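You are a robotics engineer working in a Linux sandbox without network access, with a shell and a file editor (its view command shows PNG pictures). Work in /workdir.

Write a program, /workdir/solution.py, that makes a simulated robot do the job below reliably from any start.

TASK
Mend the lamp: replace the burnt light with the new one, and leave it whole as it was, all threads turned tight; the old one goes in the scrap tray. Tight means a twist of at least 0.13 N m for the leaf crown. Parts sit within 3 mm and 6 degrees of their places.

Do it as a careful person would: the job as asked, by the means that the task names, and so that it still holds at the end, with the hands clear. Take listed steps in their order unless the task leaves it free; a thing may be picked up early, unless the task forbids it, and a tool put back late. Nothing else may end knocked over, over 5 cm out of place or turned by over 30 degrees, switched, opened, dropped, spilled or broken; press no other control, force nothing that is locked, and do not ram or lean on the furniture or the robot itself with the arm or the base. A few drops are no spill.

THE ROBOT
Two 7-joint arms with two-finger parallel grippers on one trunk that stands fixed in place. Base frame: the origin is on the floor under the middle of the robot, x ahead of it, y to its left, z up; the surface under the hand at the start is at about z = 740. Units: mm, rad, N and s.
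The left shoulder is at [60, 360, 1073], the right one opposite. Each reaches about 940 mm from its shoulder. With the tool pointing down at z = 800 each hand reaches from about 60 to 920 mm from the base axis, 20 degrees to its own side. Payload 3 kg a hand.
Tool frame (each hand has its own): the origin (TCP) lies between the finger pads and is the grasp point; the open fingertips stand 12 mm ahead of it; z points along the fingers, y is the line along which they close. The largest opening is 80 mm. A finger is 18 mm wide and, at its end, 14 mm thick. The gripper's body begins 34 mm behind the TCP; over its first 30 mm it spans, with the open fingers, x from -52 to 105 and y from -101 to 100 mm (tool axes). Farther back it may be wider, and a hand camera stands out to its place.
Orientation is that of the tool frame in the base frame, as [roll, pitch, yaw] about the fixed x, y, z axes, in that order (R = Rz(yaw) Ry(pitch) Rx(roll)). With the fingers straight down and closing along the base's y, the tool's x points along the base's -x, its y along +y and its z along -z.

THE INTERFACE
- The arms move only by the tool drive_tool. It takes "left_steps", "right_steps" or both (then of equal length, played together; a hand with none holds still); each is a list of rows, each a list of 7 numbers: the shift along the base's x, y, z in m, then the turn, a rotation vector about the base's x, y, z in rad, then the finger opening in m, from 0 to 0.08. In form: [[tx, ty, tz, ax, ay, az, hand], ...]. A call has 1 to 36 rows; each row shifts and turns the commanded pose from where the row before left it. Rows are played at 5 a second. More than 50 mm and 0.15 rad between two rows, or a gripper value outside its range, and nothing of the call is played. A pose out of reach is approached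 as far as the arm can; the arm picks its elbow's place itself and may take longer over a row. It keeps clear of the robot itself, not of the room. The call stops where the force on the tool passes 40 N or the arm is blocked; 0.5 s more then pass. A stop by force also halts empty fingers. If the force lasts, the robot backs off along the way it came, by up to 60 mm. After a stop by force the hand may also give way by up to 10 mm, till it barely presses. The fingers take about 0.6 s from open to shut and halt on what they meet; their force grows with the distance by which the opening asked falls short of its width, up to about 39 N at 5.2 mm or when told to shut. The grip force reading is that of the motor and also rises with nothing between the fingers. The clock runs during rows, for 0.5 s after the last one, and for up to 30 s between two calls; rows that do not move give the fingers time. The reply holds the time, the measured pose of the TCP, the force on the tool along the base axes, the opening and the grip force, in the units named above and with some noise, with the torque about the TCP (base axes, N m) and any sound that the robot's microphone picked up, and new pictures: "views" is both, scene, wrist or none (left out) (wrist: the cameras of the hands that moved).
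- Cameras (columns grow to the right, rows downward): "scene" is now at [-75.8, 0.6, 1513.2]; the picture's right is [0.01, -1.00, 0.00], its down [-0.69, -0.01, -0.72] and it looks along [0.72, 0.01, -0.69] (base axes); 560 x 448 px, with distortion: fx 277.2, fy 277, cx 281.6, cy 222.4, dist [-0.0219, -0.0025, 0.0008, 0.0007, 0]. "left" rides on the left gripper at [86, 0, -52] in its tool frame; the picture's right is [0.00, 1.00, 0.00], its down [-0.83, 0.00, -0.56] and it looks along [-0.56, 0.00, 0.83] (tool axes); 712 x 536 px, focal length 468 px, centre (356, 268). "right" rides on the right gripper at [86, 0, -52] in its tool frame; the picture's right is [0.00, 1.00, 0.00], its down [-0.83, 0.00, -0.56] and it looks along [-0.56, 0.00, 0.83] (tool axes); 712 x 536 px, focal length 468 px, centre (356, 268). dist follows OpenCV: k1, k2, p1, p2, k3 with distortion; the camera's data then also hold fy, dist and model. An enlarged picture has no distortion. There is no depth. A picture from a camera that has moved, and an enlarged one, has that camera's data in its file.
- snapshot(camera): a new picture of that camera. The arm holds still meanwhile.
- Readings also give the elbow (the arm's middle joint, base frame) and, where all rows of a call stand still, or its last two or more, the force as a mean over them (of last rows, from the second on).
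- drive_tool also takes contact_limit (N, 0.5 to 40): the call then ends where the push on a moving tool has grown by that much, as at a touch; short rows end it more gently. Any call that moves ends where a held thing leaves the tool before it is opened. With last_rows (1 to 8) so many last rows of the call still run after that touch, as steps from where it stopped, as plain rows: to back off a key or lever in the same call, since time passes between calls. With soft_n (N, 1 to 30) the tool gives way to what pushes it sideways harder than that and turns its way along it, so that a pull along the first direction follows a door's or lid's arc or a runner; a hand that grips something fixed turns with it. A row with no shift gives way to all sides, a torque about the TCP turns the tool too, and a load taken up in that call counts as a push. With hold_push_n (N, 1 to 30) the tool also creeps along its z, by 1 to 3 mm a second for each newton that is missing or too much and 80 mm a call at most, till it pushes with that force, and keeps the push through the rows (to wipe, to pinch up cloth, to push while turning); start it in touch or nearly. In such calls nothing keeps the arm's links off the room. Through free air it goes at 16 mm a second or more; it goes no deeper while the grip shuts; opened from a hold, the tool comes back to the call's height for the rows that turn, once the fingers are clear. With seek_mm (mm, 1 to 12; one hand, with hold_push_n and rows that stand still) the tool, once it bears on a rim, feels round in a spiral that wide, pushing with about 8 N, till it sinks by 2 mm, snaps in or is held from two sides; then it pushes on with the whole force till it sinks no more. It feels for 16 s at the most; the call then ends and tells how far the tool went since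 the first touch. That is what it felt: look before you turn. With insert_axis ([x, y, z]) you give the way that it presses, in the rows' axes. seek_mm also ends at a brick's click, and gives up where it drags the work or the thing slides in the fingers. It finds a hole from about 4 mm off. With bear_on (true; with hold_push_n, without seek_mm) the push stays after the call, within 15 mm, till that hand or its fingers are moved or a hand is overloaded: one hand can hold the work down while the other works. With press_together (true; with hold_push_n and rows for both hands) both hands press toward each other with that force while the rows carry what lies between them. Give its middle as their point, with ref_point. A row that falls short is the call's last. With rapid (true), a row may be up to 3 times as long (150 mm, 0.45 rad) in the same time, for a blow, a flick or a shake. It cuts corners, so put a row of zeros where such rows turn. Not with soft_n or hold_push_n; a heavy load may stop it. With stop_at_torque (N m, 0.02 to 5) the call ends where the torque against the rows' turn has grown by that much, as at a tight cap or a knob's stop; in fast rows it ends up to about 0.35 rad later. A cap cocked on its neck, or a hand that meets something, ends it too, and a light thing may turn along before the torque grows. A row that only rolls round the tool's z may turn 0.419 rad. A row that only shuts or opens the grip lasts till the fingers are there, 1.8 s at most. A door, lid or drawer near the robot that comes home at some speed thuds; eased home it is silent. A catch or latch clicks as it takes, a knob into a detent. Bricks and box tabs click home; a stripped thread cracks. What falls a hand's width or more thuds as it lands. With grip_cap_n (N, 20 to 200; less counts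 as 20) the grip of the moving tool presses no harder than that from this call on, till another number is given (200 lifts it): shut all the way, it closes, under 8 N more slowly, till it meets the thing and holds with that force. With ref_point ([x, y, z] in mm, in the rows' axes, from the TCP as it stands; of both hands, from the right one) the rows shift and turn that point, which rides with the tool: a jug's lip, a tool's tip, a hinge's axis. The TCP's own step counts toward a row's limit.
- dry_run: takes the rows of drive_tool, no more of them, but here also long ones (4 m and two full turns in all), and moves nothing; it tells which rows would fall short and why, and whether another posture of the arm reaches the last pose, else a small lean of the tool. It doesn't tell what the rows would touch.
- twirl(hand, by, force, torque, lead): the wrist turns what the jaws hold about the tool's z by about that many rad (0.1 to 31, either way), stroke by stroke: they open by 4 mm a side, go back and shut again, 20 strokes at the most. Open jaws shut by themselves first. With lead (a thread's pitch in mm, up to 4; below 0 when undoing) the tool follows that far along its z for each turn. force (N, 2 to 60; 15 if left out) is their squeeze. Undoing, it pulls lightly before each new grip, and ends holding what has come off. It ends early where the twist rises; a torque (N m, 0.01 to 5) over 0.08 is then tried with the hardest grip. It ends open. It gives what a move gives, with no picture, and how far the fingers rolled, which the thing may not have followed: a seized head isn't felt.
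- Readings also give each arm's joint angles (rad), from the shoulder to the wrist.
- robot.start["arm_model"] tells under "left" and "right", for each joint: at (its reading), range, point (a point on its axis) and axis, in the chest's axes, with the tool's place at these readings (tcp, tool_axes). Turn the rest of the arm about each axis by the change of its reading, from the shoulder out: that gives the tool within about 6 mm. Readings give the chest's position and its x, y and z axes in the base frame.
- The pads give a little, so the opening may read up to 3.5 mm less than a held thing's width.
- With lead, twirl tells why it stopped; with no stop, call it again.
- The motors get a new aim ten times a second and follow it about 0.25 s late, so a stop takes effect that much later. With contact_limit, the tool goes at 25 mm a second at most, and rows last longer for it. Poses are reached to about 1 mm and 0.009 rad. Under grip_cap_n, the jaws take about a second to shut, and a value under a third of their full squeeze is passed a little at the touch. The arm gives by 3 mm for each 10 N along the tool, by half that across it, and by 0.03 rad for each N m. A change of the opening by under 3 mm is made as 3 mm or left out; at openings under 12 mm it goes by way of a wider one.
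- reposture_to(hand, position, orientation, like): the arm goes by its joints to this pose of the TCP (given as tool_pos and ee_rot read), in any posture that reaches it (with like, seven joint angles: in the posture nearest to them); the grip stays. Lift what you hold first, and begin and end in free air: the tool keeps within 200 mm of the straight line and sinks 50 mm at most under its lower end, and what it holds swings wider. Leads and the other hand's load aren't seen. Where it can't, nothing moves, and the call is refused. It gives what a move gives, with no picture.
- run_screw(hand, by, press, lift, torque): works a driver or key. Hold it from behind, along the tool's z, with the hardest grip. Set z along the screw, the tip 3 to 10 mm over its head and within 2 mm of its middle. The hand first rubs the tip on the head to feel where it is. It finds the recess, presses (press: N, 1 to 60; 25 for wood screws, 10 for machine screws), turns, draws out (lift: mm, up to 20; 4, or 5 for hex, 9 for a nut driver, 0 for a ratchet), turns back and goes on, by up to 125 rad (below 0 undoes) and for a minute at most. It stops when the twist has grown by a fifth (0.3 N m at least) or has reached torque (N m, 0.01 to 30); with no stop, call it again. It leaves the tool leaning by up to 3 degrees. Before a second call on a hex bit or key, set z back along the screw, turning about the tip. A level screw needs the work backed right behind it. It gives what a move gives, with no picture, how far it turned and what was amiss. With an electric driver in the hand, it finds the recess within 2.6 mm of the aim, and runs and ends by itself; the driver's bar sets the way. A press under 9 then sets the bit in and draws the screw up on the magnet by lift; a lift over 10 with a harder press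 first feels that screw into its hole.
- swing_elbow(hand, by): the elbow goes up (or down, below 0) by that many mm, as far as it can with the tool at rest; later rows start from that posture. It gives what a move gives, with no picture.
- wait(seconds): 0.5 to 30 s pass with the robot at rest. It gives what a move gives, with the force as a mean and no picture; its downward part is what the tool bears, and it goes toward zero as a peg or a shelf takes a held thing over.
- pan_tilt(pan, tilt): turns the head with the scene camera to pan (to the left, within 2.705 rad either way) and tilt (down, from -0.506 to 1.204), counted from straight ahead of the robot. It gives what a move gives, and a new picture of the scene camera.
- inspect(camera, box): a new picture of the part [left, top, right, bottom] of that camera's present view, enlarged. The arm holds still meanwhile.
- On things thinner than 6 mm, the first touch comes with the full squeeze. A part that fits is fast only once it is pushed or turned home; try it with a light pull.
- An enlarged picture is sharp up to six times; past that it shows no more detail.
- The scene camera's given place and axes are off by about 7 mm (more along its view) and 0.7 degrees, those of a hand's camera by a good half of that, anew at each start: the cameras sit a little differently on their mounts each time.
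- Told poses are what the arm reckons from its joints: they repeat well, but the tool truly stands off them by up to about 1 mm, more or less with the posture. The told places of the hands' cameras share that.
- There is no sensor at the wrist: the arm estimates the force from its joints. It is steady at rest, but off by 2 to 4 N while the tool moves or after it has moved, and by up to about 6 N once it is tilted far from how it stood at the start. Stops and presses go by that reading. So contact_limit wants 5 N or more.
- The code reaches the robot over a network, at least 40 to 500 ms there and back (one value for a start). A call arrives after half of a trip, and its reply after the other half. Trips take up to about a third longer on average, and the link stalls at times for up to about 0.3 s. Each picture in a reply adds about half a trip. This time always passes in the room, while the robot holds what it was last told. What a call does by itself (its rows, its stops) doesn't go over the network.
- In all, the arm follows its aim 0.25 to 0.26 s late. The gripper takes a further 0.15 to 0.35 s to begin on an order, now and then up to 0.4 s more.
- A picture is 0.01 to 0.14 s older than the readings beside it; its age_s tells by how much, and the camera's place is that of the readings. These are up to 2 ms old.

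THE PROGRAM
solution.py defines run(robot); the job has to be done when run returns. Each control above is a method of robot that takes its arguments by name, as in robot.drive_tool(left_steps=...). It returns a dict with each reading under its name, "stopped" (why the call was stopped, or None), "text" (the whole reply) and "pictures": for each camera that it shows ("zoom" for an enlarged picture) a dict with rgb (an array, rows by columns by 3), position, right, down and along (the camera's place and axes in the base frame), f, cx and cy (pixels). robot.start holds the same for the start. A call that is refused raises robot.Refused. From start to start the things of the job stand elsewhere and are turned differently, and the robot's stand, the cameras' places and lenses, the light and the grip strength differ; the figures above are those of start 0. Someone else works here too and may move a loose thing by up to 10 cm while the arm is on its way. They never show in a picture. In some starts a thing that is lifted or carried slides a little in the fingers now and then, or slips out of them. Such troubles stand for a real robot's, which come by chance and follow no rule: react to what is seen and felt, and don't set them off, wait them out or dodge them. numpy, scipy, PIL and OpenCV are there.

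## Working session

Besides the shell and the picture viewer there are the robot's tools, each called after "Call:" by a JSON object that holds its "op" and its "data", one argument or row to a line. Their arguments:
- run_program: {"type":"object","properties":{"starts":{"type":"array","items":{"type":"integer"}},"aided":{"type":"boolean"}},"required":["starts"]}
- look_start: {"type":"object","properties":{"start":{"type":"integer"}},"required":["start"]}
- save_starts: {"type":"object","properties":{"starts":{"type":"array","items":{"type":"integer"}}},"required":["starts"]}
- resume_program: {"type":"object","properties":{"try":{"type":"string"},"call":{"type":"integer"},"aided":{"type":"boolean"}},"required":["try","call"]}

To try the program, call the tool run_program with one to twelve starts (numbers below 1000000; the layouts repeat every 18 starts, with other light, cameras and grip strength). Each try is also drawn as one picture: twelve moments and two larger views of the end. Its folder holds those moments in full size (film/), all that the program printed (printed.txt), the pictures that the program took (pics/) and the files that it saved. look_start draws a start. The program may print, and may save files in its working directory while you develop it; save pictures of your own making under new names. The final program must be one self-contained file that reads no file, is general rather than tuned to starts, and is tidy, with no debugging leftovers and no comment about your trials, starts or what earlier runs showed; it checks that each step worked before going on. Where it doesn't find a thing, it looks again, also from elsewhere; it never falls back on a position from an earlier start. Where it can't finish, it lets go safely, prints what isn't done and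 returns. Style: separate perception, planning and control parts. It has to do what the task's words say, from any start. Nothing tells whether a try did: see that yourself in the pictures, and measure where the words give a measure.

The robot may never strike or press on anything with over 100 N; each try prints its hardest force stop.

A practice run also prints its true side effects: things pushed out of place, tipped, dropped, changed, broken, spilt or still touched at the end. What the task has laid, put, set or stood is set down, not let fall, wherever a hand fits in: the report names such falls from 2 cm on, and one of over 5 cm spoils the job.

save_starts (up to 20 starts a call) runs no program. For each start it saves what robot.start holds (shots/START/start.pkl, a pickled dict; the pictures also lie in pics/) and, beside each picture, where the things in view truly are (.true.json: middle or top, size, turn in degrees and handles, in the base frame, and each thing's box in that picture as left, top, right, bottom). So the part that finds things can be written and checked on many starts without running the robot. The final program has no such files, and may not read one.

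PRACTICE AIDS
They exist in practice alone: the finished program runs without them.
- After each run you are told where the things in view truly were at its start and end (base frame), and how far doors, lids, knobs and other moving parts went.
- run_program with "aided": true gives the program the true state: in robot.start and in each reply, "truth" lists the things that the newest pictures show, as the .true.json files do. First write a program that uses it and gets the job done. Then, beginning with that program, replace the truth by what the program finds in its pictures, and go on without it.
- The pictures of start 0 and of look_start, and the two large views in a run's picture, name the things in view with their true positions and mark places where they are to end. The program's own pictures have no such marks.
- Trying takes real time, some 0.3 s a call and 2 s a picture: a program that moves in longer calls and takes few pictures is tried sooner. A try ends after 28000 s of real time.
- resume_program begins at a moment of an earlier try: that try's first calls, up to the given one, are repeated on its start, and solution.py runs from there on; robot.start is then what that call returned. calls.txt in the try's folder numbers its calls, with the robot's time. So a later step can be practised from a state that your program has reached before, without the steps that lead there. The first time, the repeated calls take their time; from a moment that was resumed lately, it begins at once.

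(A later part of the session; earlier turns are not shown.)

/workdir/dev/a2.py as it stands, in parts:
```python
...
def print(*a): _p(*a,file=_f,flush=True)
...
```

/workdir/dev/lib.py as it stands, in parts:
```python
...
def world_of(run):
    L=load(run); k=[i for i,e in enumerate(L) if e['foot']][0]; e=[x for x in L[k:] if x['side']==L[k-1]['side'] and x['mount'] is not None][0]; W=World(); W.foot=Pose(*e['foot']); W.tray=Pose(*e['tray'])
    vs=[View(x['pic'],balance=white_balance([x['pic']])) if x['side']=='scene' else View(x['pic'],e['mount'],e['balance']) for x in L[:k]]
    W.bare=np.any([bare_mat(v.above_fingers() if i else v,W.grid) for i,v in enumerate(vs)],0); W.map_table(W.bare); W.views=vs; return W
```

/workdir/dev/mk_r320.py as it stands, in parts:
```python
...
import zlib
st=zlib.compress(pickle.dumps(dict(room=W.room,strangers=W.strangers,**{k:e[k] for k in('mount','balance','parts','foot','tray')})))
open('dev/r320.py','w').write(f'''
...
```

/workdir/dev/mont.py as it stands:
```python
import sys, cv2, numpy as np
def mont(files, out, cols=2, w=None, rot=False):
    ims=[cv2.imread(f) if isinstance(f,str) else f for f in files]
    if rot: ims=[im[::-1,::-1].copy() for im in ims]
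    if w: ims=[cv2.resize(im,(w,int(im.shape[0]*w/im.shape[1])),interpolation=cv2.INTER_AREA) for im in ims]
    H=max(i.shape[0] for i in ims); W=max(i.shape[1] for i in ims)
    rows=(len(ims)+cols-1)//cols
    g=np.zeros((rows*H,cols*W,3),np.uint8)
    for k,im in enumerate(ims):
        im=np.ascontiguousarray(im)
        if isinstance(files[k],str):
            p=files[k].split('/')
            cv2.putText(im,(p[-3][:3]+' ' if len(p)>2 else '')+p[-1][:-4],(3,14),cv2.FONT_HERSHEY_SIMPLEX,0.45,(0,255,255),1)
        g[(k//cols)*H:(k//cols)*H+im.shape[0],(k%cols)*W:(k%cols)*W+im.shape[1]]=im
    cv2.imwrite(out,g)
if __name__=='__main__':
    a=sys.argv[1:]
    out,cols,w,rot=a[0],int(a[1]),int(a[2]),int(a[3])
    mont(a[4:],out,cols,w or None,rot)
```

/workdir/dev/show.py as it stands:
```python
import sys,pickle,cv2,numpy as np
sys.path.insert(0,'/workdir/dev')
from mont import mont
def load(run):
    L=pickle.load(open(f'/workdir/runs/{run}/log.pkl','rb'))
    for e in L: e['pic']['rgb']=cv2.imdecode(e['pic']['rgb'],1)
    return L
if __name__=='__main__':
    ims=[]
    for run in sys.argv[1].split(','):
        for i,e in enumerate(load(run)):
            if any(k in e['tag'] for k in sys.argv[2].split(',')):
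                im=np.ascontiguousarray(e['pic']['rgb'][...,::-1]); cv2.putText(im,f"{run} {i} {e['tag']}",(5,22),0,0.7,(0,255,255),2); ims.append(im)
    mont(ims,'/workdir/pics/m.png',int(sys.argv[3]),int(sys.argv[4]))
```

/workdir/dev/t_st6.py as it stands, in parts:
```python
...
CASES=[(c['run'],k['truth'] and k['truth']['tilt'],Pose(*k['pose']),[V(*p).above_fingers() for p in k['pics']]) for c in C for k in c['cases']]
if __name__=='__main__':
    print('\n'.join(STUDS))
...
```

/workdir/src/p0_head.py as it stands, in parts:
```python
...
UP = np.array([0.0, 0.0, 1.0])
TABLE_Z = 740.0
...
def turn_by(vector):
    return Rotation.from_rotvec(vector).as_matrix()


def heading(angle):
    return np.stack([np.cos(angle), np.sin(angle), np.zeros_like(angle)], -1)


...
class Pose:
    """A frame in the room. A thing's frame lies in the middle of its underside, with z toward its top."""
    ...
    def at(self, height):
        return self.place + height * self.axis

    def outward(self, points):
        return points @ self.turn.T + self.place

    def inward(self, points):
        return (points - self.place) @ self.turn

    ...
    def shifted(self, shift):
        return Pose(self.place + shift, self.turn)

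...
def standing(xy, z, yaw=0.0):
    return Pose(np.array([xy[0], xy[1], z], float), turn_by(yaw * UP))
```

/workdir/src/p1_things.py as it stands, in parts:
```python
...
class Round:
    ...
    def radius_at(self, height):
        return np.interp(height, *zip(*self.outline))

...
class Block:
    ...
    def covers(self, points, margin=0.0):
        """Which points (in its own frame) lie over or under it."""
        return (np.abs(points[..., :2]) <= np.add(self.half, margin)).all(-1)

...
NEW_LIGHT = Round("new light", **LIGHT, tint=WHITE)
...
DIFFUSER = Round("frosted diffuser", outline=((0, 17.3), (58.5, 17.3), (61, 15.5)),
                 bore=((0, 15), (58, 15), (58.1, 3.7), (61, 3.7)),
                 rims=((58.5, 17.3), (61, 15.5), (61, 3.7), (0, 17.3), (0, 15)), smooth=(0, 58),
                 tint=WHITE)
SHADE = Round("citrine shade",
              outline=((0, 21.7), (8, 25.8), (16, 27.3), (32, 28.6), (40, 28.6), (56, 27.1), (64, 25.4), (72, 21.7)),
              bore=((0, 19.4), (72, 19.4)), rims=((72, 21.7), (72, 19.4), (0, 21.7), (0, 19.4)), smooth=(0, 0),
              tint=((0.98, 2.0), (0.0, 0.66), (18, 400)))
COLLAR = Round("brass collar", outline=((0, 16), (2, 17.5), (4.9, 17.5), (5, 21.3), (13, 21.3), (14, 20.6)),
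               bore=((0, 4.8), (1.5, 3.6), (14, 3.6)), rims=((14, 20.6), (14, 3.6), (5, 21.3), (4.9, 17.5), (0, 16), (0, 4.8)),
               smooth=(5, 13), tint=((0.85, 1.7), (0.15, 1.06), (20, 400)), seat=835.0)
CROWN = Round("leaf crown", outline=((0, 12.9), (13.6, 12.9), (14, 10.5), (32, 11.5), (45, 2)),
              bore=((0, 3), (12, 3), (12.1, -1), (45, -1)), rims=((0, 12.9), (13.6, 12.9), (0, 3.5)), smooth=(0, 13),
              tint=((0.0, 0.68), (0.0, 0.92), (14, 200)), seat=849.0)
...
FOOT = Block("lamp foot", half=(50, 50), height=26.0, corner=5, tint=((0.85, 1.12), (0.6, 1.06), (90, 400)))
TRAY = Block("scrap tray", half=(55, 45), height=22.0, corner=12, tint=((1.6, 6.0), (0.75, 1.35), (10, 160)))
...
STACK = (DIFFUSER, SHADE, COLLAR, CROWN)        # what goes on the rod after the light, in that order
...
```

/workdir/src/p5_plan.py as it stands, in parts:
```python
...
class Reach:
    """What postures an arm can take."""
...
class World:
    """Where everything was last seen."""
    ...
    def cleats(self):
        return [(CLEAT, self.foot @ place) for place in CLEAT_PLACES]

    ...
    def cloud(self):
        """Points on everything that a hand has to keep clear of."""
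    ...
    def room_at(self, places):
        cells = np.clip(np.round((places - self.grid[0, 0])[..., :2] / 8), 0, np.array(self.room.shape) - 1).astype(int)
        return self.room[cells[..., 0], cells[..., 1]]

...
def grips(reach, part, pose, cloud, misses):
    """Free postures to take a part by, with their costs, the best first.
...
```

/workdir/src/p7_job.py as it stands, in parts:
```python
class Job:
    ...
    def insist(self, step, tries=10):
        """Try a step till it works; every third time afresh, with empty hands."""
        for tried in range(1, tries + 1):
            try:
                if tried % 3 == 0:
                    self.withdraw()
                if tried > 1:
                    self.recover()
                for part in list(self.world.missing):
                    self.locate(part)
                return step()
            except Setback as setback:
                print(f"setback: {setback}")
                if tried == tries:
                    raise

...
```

```bash
cd /workdir; grep -l "no hand gets at" runs/*/printed.txt | while read f; do echo "$f: $(tr '\n' ';' < $f | sed 's/setback: //g' | cut -c1-420)"; done; ls dev
```

```text
runs/020_start12/printed.txt: 325 DROP new light [733.0, 60.0, 892.0]; 403 no hand gets at the new light; 410 no hand gets at the new light; 410 not done: fit the new light; put on the frosted diffuser; pu; 
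runs/021_start2/printed.txt: 493 DROP brass collar [684.0, 111.0, 900.0]; 612 no hand gets at the brass collar; 620 no hand gets at the brass collar; 620 not done: put on the brass collar; screw the leaf crown tigh; 
runs/023_start22/printed.txt: 342 DROP burnt light [799.0, -141.0, 803.0]; 472 DROP new light [782.0, 160.0, 891.0]; 638 new light isn't to be seen; 845 new light isn't to be seen; 1139 no hand gets at the new light; 1502 done: the lamp is mended; 
runs/024_start45/printed.txt: 363 DROP burnt light [652.0, 32.0, 890.0]; 379 no hand gets at the burnt light; 401 no hand gets at the burnt light; 544 not done: put the burnt light in the scrap tray; fit the new; 
runs/026_start158/printed.txt: 150 DROP leaf crown [687.0, 180.0, 900.0]; 292 DROP frosted diffuser [726.0, 171.0, 902.0]; 307 no hand gets at the frosted diffuser; 340 no hand gets at the frosted diffuser; 568 not done: take off the frosted diffuser; put the burnt light; 
runs/026_start161/printed.txt: 214 DROP frosted diffuser [584.0, -26.0, 922.0]; 371 no hand gets at the frosted diffuser; 400 no hand gets at the frosted diffuser; 590 not done: take off the frosted diffuser; put the burnt light; 
runs/027_start162/printed.txt: 208 DROP frosted diffuser [704.0, 476.0, 840.0]; 287 no hand gets at the frosted diffuser; 400 burnt light slipped out of the hand; 518 DROP frosted diffuser [678.0, 440.0, 799.0]; 561 stopped in row 8 (left hand): the arm was; 591 frosted diffuser didn't come to rest where it shou; 597 frosted diffuser didn't come to rest where it shou; 638 not done: put on the frosted diffuser; put on the citrine sh; 
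runs/027_start169/printed.txt: 298 DROP burnt light [680.0, -46.0, 917.0]; 315 no hand gets at the burnt light; 324 no hand gets at the burnt light; 379 not done: put the burnt light in the scrap tray; fit the new; 
runs/053_start337/printed.txt: the citrine shade slipped out of the hand;the citrine shade slipped out of the hand;no hand gets at the citrine shade;no hand gets at the citrine shade;no hand gets at the citrine shade;no hand gets at the citrine shade;no hand gets at the citrine shade;no hand gets at the citrine shade;no hand gets at the citrine shade;no hand gets at the citrine shade;not done: put on the citrine shade; put on the brass collar; scr
a1.py
a2.py
build.sh
cov.pkl
drops.py
e1.py
e2.py
e3.py
e4.py
e5.py
e6.py
e7.py
e8.py
ed.py
ends.py
f.sh
faketray.py
fk.py
flip.pkl
forces.py
forget.py
hand_base.pkl
hand_dist.pkl
hand_slide.pkl
joints.py
lg.sh
lib.py
lying.py
mk_cov.py
mk_hand.py
mk_r320.py
mk_seek.py
mk_studs.py
mont.py
mounts.pkl
pick.py
r320.py
r_hand.py
r_seek2.py
r_studs.py
r_studs2.py
right.py
rod.pkl
seek_a.pkl
shade.py
show.py
slide.py
slides.py
stats.py
studlib.py
studmap.pkl
studs.pkl
t_259.py
t_259b.py
t_259c.py
t_ask.py
t_blind.py
t_cal.py
t_cal2.py
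t_cal3.py
t_col.py
t_collar.py
t_cov.py
t_cov2.py
t_cov3.py
t_cov4.py
t_cov5.py
t_cr.py
t_dim.py
t_end.py
t_feel.py
t_find.py
t_flip.py
t_foot.py
t_h3.py
t_hand.py
t_hand2.py
t_lamp.py
t_map.py
t_map2.py
t_margin.py
t_miss.py
t_one.py
t_pair.py
t_plan.py
t_prof.py
t_pull.py
t_ref.py
t_rod.py
t_rod2.py
t_roll.py
t_seek.py
t_seek2.py
t_sh.py
t_sh2.py
t_sh3.py
t_sh4.py
t_sh5.py
t_slips.py
t_st1.py
t_st2.py
t_st3.py
t_st4.py
t_st5.py
t_st6.py
t_st7.py
t_thr.py
t_two.py
t_untw.py
t_way.py
t_wrist.py
t_x.py
track.py
v5.py
worlds.pkl
wrap.py
x1.py
x2.py
x3.py
x4.py
xlib.py
```

```bash
cd /workdir; cat dev/t_cov5.py; cat dev/drops.py; cat dev/ed.py; cat dev/lib.py | head -50; cat dev/t_slips.py
```

```text
from t_cov2 import *
print([(e['run'],e['i']) for e in C if not light_is_covered(*setup(e)[1::-1])])
for run in ('265','267','269','274'):
    E=[e for e in shots('038_start'+run) if 'seek' in e['tag'] and CROWN not in e['parts']][:3]; e=E[-1]; W=world_of('038_start'+run); W.parts=e['parts']
    f=partial(find_part,CROWN,others=[*W.parts.items(),*W.cleats(),(ROD,W.rod)],grounds=[(FOOT,W.foot),(TRAY,W.tray)])
    v=E[0]['view']; p=f([v],W.floor(v.on_level(v.centre,740),260),least=.37); p=f([x['view'] for x in E[1:]],W.floor(p.at(22),45),least=.45); print(run,p.place,np.degrees(p.tilt))


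# ---- development only: let go of parts on purpose, to practise the recovery ----
_follow=Arm.follow; _D={}
def _dropping(self,path):
    if not _D:
        _D['rng']=np.random.default_rng(int(self.first_picture['rgb'].sum())); _D['at']=set(_D['rng'].choice(12,2,replace=False)); _D['n']=0
    if self.load is not None and len(path)>4:
        _D['n']+=1
        if _D['n']-1 in _D['at']:
            k=int(_D['rng'].integers(1,len(path))); load,self.load=self.load,None
            rows=self.rows([tool_pose(p) for p in path[:k+3]][:34])[self.side+'_steps']
            for r in rows[-3:]: r[6]=(2*load[0].radius+6)/1000
            self.link.call('drive_tool',**{self.side+'_steps':rows+[[0]*6+[rows[-1][6]]]*2}); self.aim=self.tool
            self.link.call('drive_tool',**{self.side+'_steps':[[0]*7]})
            self.lost=(load[0],self.tool.place)
            raise Setback(f'the DROP {load[0].name} {self.tool.place.round().tolist()}')
    return _follow(self,path)
Arm.follow=_dropping
def sub(f,a,b):
    f='/workdir/src/'+[x for x in __import__('os').listdir('/workdir/src') if x.startswith(f)][0] if not f.startswith('/') else f
    s=open(f).read(); assert s.count(a)==1,(f,a,s.count(a)); open(f,'w').write(s.replace(a,b))
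def between(f,a,b,new):
    f='/workdir/src/'+[x for x in __import__('os').listdir('/workdir/src') if x.startswith(f)][0]
    s=open(f).read(); assert s.count(a)==1,(a,s.count(a)); i=s.index(a); j=s.index(b,i+1) if b else len(s); open(f,'w').write(s[:i]+new+s[j:])
import sys,glob,time,pickle,os
os.environ['OMP_NUM_THREADS']=os.environ['OPENBLAS_NUM_THREADS']='1'
sys.path.insert(0,'/workdir/dev'); os.chdir('/workdir')
from show import load
from mont import mont
for _f in sorted(glob.glob('src/p*.py')): exec(compile(open(_f).read(),_f,'exec'))
np.set_printoptions(suppress=True,precision=2,linewidth=200)
MOUNTS=pickle.load(open('dev/mounts.pkl','rb'))
BY={s.name:s for s in (NEW_LIGHT,BURNT_LIGHT,DIFFUSER,SHADE,COLLAR,CROWN,FOOT,TRAY)}
def truth(e,name):
    for t in e['truth'] or []:
        if t['name']==name and 'centre' in t: return t
def frames(pat):
    for f in sorted(glob.glob(f'runs/{pat}/log.pkl')):
        run=f.split('/')[1]; L=load(run)
        if run not in MOUNTS:
            MOUNTS[run]=calibrate_mount([e['pic'] for e in L if e['side']=='left' and e['tag'] in('start','cal')],np.ones(3)); pickle.dump(MOUNTS,open('dev/mounts.pkl','wb'))
        bal=white_balance([e['pic'] for e in L if e['side']=='left' and e['tag'] in('start','cal')])
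        for i,e in enumerate(L):
            if e['side']=='left':
                e['run'],e['i']=run,i; e['view']=View(e['pic'],MOUNTS[run] if MOUNTS[run] is not None else np.zeros(6),bal); yield e
def crop(view,items,text='',size=320,half=None):
    pts=[edges_in(view,s,p)[1] for s,p in items]; a=np.concatenate(pts); c=(a.min(0)+a.max(0))/2; h=half or max(40,np.ptp(a,axis=0).max()*0.6)
    k=size/2/h; im=cv2.warpAffine(np.ascontiguousarray(view.rgb[...,::-1]),np.array([[k,0,size/2-k*c[0]],[0,k,size/2-k*c[1]]]),(size,size),flags=cv2.INTER_CUBIC)
    for q in (a-c)*k+size/2: cv2.circle(im,tuple(int(v) for v in np.round(q*16)),14,(255,0,255),-1,cv2.LINE_AA,4)
    cv2.putText(im,text,(3,13),0,0.42,(0,255,255),1,cv2.LINE_AA); return im
def shots(pat):
    for f in sorted(glob.glob(f'runs/{pat}/log.pkl')):
        run=f.split('/')[1]
        for i,e in enumerate(load(run)):
            if e['side']!='scene' and e['mount'] is not None:
                e['run'],e['i']=run,i; e['view']=v=View(e['pic'],e['mount'],e['balance']); e['tool']=Pose(e['p'],e['R'])
                e['parts']={BY[k]:Pose(*p) for k,p in e['parts'].items()}; v.known=dict(e['parts'])
                for k in('foot','tray'): e[k]=e[k] and Pose(*e[k])
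                if e['load']: e['load']=(BY[e['load'][0]],Pose(*e['load'][1])); v.known[e['load'][0]]=e['tool']@e['load'][1]
                yield e
def true_pose(e,part):
    t=truth(e,part.name); return t and standing(t['centre'],t['foot_top_z'][0])
def world_of(run):
    L=load(run); k=[i for i,e in enumerate(L) if e['foot']][0]; e=[x for x in L[k:] if x['side']==L[k-1]['side'] and x['mount'] is not None][0]; W=World(); W.foot=Pose(*e['foot']); W.tray=Pose(*e['tray'])
    vs=[View(x['pic'],balance=white_balance([x['pic']])) if x['side']=='scene' else View(x['pic'],e['mount'],e['balance']) for x in L[:k]]
    W.bare=np.any([bare_mat(v.above_fingers() if i else v,W.grid) for i,v in enumerate(vs)],0); W.map_table(W.bare); W.views=vs; return W
import re,glob,numpy as np
for f in sorted(glob.glob('/workdir/runs/0*/log.txt')):
    L=open(f).read().split('\n'); tg=None; foot=None
    for i,l in enumerate(L):
        m=re.search(r'find_foot lamp foot \[(.*?), (.*?),',l)
        if m: foot=np.array([float(m[1]),float(m[2])])
        m=re.match(r'#(\d+) (\d+) (\w) (\S+) (\[.*?\]) (\S+) (\S+)',l)
        if m and 'grasp' in m[4]: tg=int(m[2]); pg=np.array(eval(m[5])); lg=float(m[7])
        if m and 'left the tool' in l and 'slipped' in L[i+1] and tg:
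            p=np.array(eval(m[5])); s=[x for x in L[i:] if 'SEE find_' in x and 'None' not in x][:1]
            print(f.split('/')[3].replace('_start',':'),L[i+1].split()[4],m[4],'t+',int(m[2])-tg,'up',round(p[2]-pg[2]),'far',round(np.hypot(*(p-pg)[:2])),'rod',round(np.hypot(*(p[:2]-foot))),'dlean',round(float(m[7])-lg,2),'->',re.sub(r'ERR.*|ag .*','',s[0].split(']',1)[1]) if s else None,s and round(np.hypot(*(np.array(eval(re.search(r'\[.*?\]',s[0])[0]))-p)[:2])),'OK' if 'is mended' in '\n'.join(L) else 'fail')
```

```bash
cd /workdir; grep -c "slipped" runs/0{13,14,18,3,4,53}*/printed.txt | grep -v ':0' | wc -l; grep -h -o "[a-z]* [a-z]* slipped out" runs/*/printed.txt | sort | uniq -c; nproc; free -g
```

```text
34
     19 brass collar slipped out
      7 burnt light slipped out
     28 citrine shade slipped out
     11 frosted diffuser slipped out
     15 leaf crown slipped out
      1 new light slipped out
2
               total        used        free      shared  buff/cache   available
Mem:               3           0           3           0           0           3
Swap:              0           0           0
```

```bash
cd /workdir; cat > dev/pocket.py <<'EOF'
from lib import *
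def worlds():
    if not os.path.exists('dev/w2.pkl'):
        out={}
        for f in sorted(glob.glob('runs/050_start*/log.pkl')+glob.glob('runs/051_start32[2-7]/log.pkl')):
            run=f.split('/')[1]; W=world_of(run); out[run]=dict(foot=(W.foot.place,W.foot.turn),tray=(W.tray.place,W.tray.turn),room=W.room,strangers=W.strangers)
        pickle.dump(out,open('dev/w2.pkl','wb'))
    for run,d in pickle.load(open('dev/w2.pkl','rb')).items():
        W=World(); W.foot=Pose(*d['foot']); W.tray=Pose(*d['tray']); W.room=d['room']; W.strangers=d['strangers']; W.run=run; yield W
ORDER=(NEW_LIGHT,*STACK)
def sample(W,part,rng,gap,lying,way=None,along=None):
    """a rest pose on the mat, that far from the lamp's cleats"""
    W.parts={p:standing(W.foot.place,p.seat) for p in ORDER[:ORDER.index(part)]}
    way=rng.uniform(0,2*np.pi) if way is None else way
    yaw=rng.uniform(0,2*np.pi) if along is None else np.round(way/(np.pi/2))*np.pi/2+np.pi/2+rng.normal(0,along)+np.pi*rng.integers(2)
    tilt=np.pi/2 if lying else np.pi*rng.integers(2)*(part is not CROWN)
    R=turn_by(yaw*UP)@turn_by([0,tilt,0]); p=Pose(-R[:,2]*part.height/2,R); p=p.shifted((TABLE_Z-p.outward(part.skin)[:,2].min())*UP)
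    p=p.shifted(W.foot.place*[1,1,0])
    hs=np.linspace(0,part.height,30); ring=heading(np.linspace(0,2*np.pi,60)); skin=(part.radius_at(hs)[:,None,None]*ring+hs[:,None,None]*UP).reshape(-1,3)
    def hits(q):
        s=q.outward(skin)
        return any((b.covers(z.inward(s))&(s[:,2]<TABLE_Z+b.height+2*(b is FOOT))).any() for b,z in [(FOOT,W.foot),*W.cleats()])
    d=next(d for d in range(45,200) if not hits(p.shifted(d*heading(way))))
    q=p.shifted((d+gap)*heading(way))
    if TRAY.covers(W.tray.inward(q.outward(skin))).any() or W.room_at(q.outward(skin)).min()<=0: return None
    W.parts[part]=q; return q
RE=[Reach('left'),Reach('right')]
def can(W,part):
    c=W.cloud(); return any(next(grips(r,part,W.parts[part],c,[]),None) is not None for r in RE)
if __name__=='__main__':
    WS=list(worlds()); rng=np.random.default_rng(0); bad=[]
    for part,lying,along in [(SHADE,1,None),(SHADE,1,.1),(SHADE,0,None),(DIFFUSER,1,None),(DIFFUSER,1,.1),(CROWN,1,None),(COLLAR,0,None),(COLLAR,1,None),(NEW_LIGHT,0,None),(NEW_LIGHT,1,None)]:
        row=[]
        for gap in (0,10,25,50):
            n=k=0
            while n<14:
                i=rng.integers(len(WS)); W=WS[i]; q=sample(W,part,rng,gap,lying,along=along)
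                if q is None: continue
                n+=1; ok=can(W,part); k+=not ok
                if not ok: bad.append((i,part.name,gap,q.place,q.turn))
            row.append(f'gap {gap}: {k}/{n}')
        print(part.name,'lying' if lying else 'flat',along,row,flush=True)
    pickle.dump(bad,open('dev/pocket_bad.pkl','wb'))
EOF
cd dev; time timeout 570 python pocket.py
```

```text
citrine shade lying None ['gap 0: 5/14', 'gap 10: 2/14', 'gap 25: 5/14', 'gap 50: 1/14']
citrine shade lying 0.1 ['gap 0: 5/14', 'gap 10: 6/14', 'gap 25: 7/14', 'gap 50: 3/14']
citrine shade flat None ['gap 0: 0/14', 'gap 10: 0/14', 'gap 25: 0/14', 'gap 50: 0/14']
frosted diffuser lying None ['gap 0: 3/14', 'gap 10: 3/14', 'gap 25: 3/14', 'gap 50: 1/14']
frosted diffuser lying 0.1 ['gap 0: 8/14', 'gap 10: 7/14', 'gap 25: 1/14', 'gap 50: 4/14']
leaf crown lying None ['gap 0: 5/14', 'gap 10: 6/14', 'gap 25: 3/14', 'gap 50: 0/14']
brass collar flat None ['gap 0: 1/14', 'gap 10: 1/14', 'gap 25: 1/14', 'gap 50: 2/14']
brass collar lying None ['gap 0: 3/14', 'gap 10: 7/14', 'gap 25: 3/14', 'gap 50: 1/14']
new light flat None ['gap 0: 4/14', 'gap 10: 3/14', 'gap 25: 2/14', 'gap 50: 2/14']
new light lying None ['gap 0: 8/14', 'gap 10: 3/14', 'gap 25: 2/14', 'gap 50: 0/14']
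real	6m43.532s
user	6m30.132s
sys	0m1.389s
```

```bash
cd /workdir; cat > dev/pocket_show.py <<'EOF'
from pocket import *
def draw(W,part,q,text='',extra=(),size=210,span=230):
    im=np.full((size,size,3),60,np.uint8); c=W.foot.place
    px=lambda p:np.round(np.stack([-(p[...,1]-c[1]),-(p[...,0]-c[0])],-1)*size/2/span+size/2).astype(int)
    for pts,col in [(W.cloud(),(200,200,200)),(W.strangers,(0,0,255)),(q.outward(part.skin),(0,200,255)),(q.at(part.height)[None],(255,0,255)),*extra]:
        for p in np.unique(px(pts),axis=0): cv2.circle(im,(int(p[0]),int(p[1])),1+(len(pts)==1),col,-1)
    cv2.putText(im,text,(2,size-4),0,0.38,(0,255,255),1); cv2.rectangle(im,(0,0),(size-1,size-1),(0,0,0)); return im
def cases():
    WS=list(worlds())
    for n,(i,name,gap,p,R) in enumerate(pickle.load(open('dev/pocket_bad.pkl','rb'))):
        W,part=WS[i],BY[name]; W.parts={x:standing(W.foot.place,x.seat) for x in ORDER[:ORDER.index(part)]}; W.parts[part]=Pose(p,R); yield n,W,part
if __name__=='__main__':
    mont([draw(W,part,W.parts[part],f'{n} {part.name.split()[1]} {W.foot.place[0]:.0f},{W.foot.place[1]:.0f}',size=160,span=200) for n,W,part in cases()],'pics/pocket.png',12)
EOF
cd dev; python pocket_show.py
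```

```text
(no output)
```

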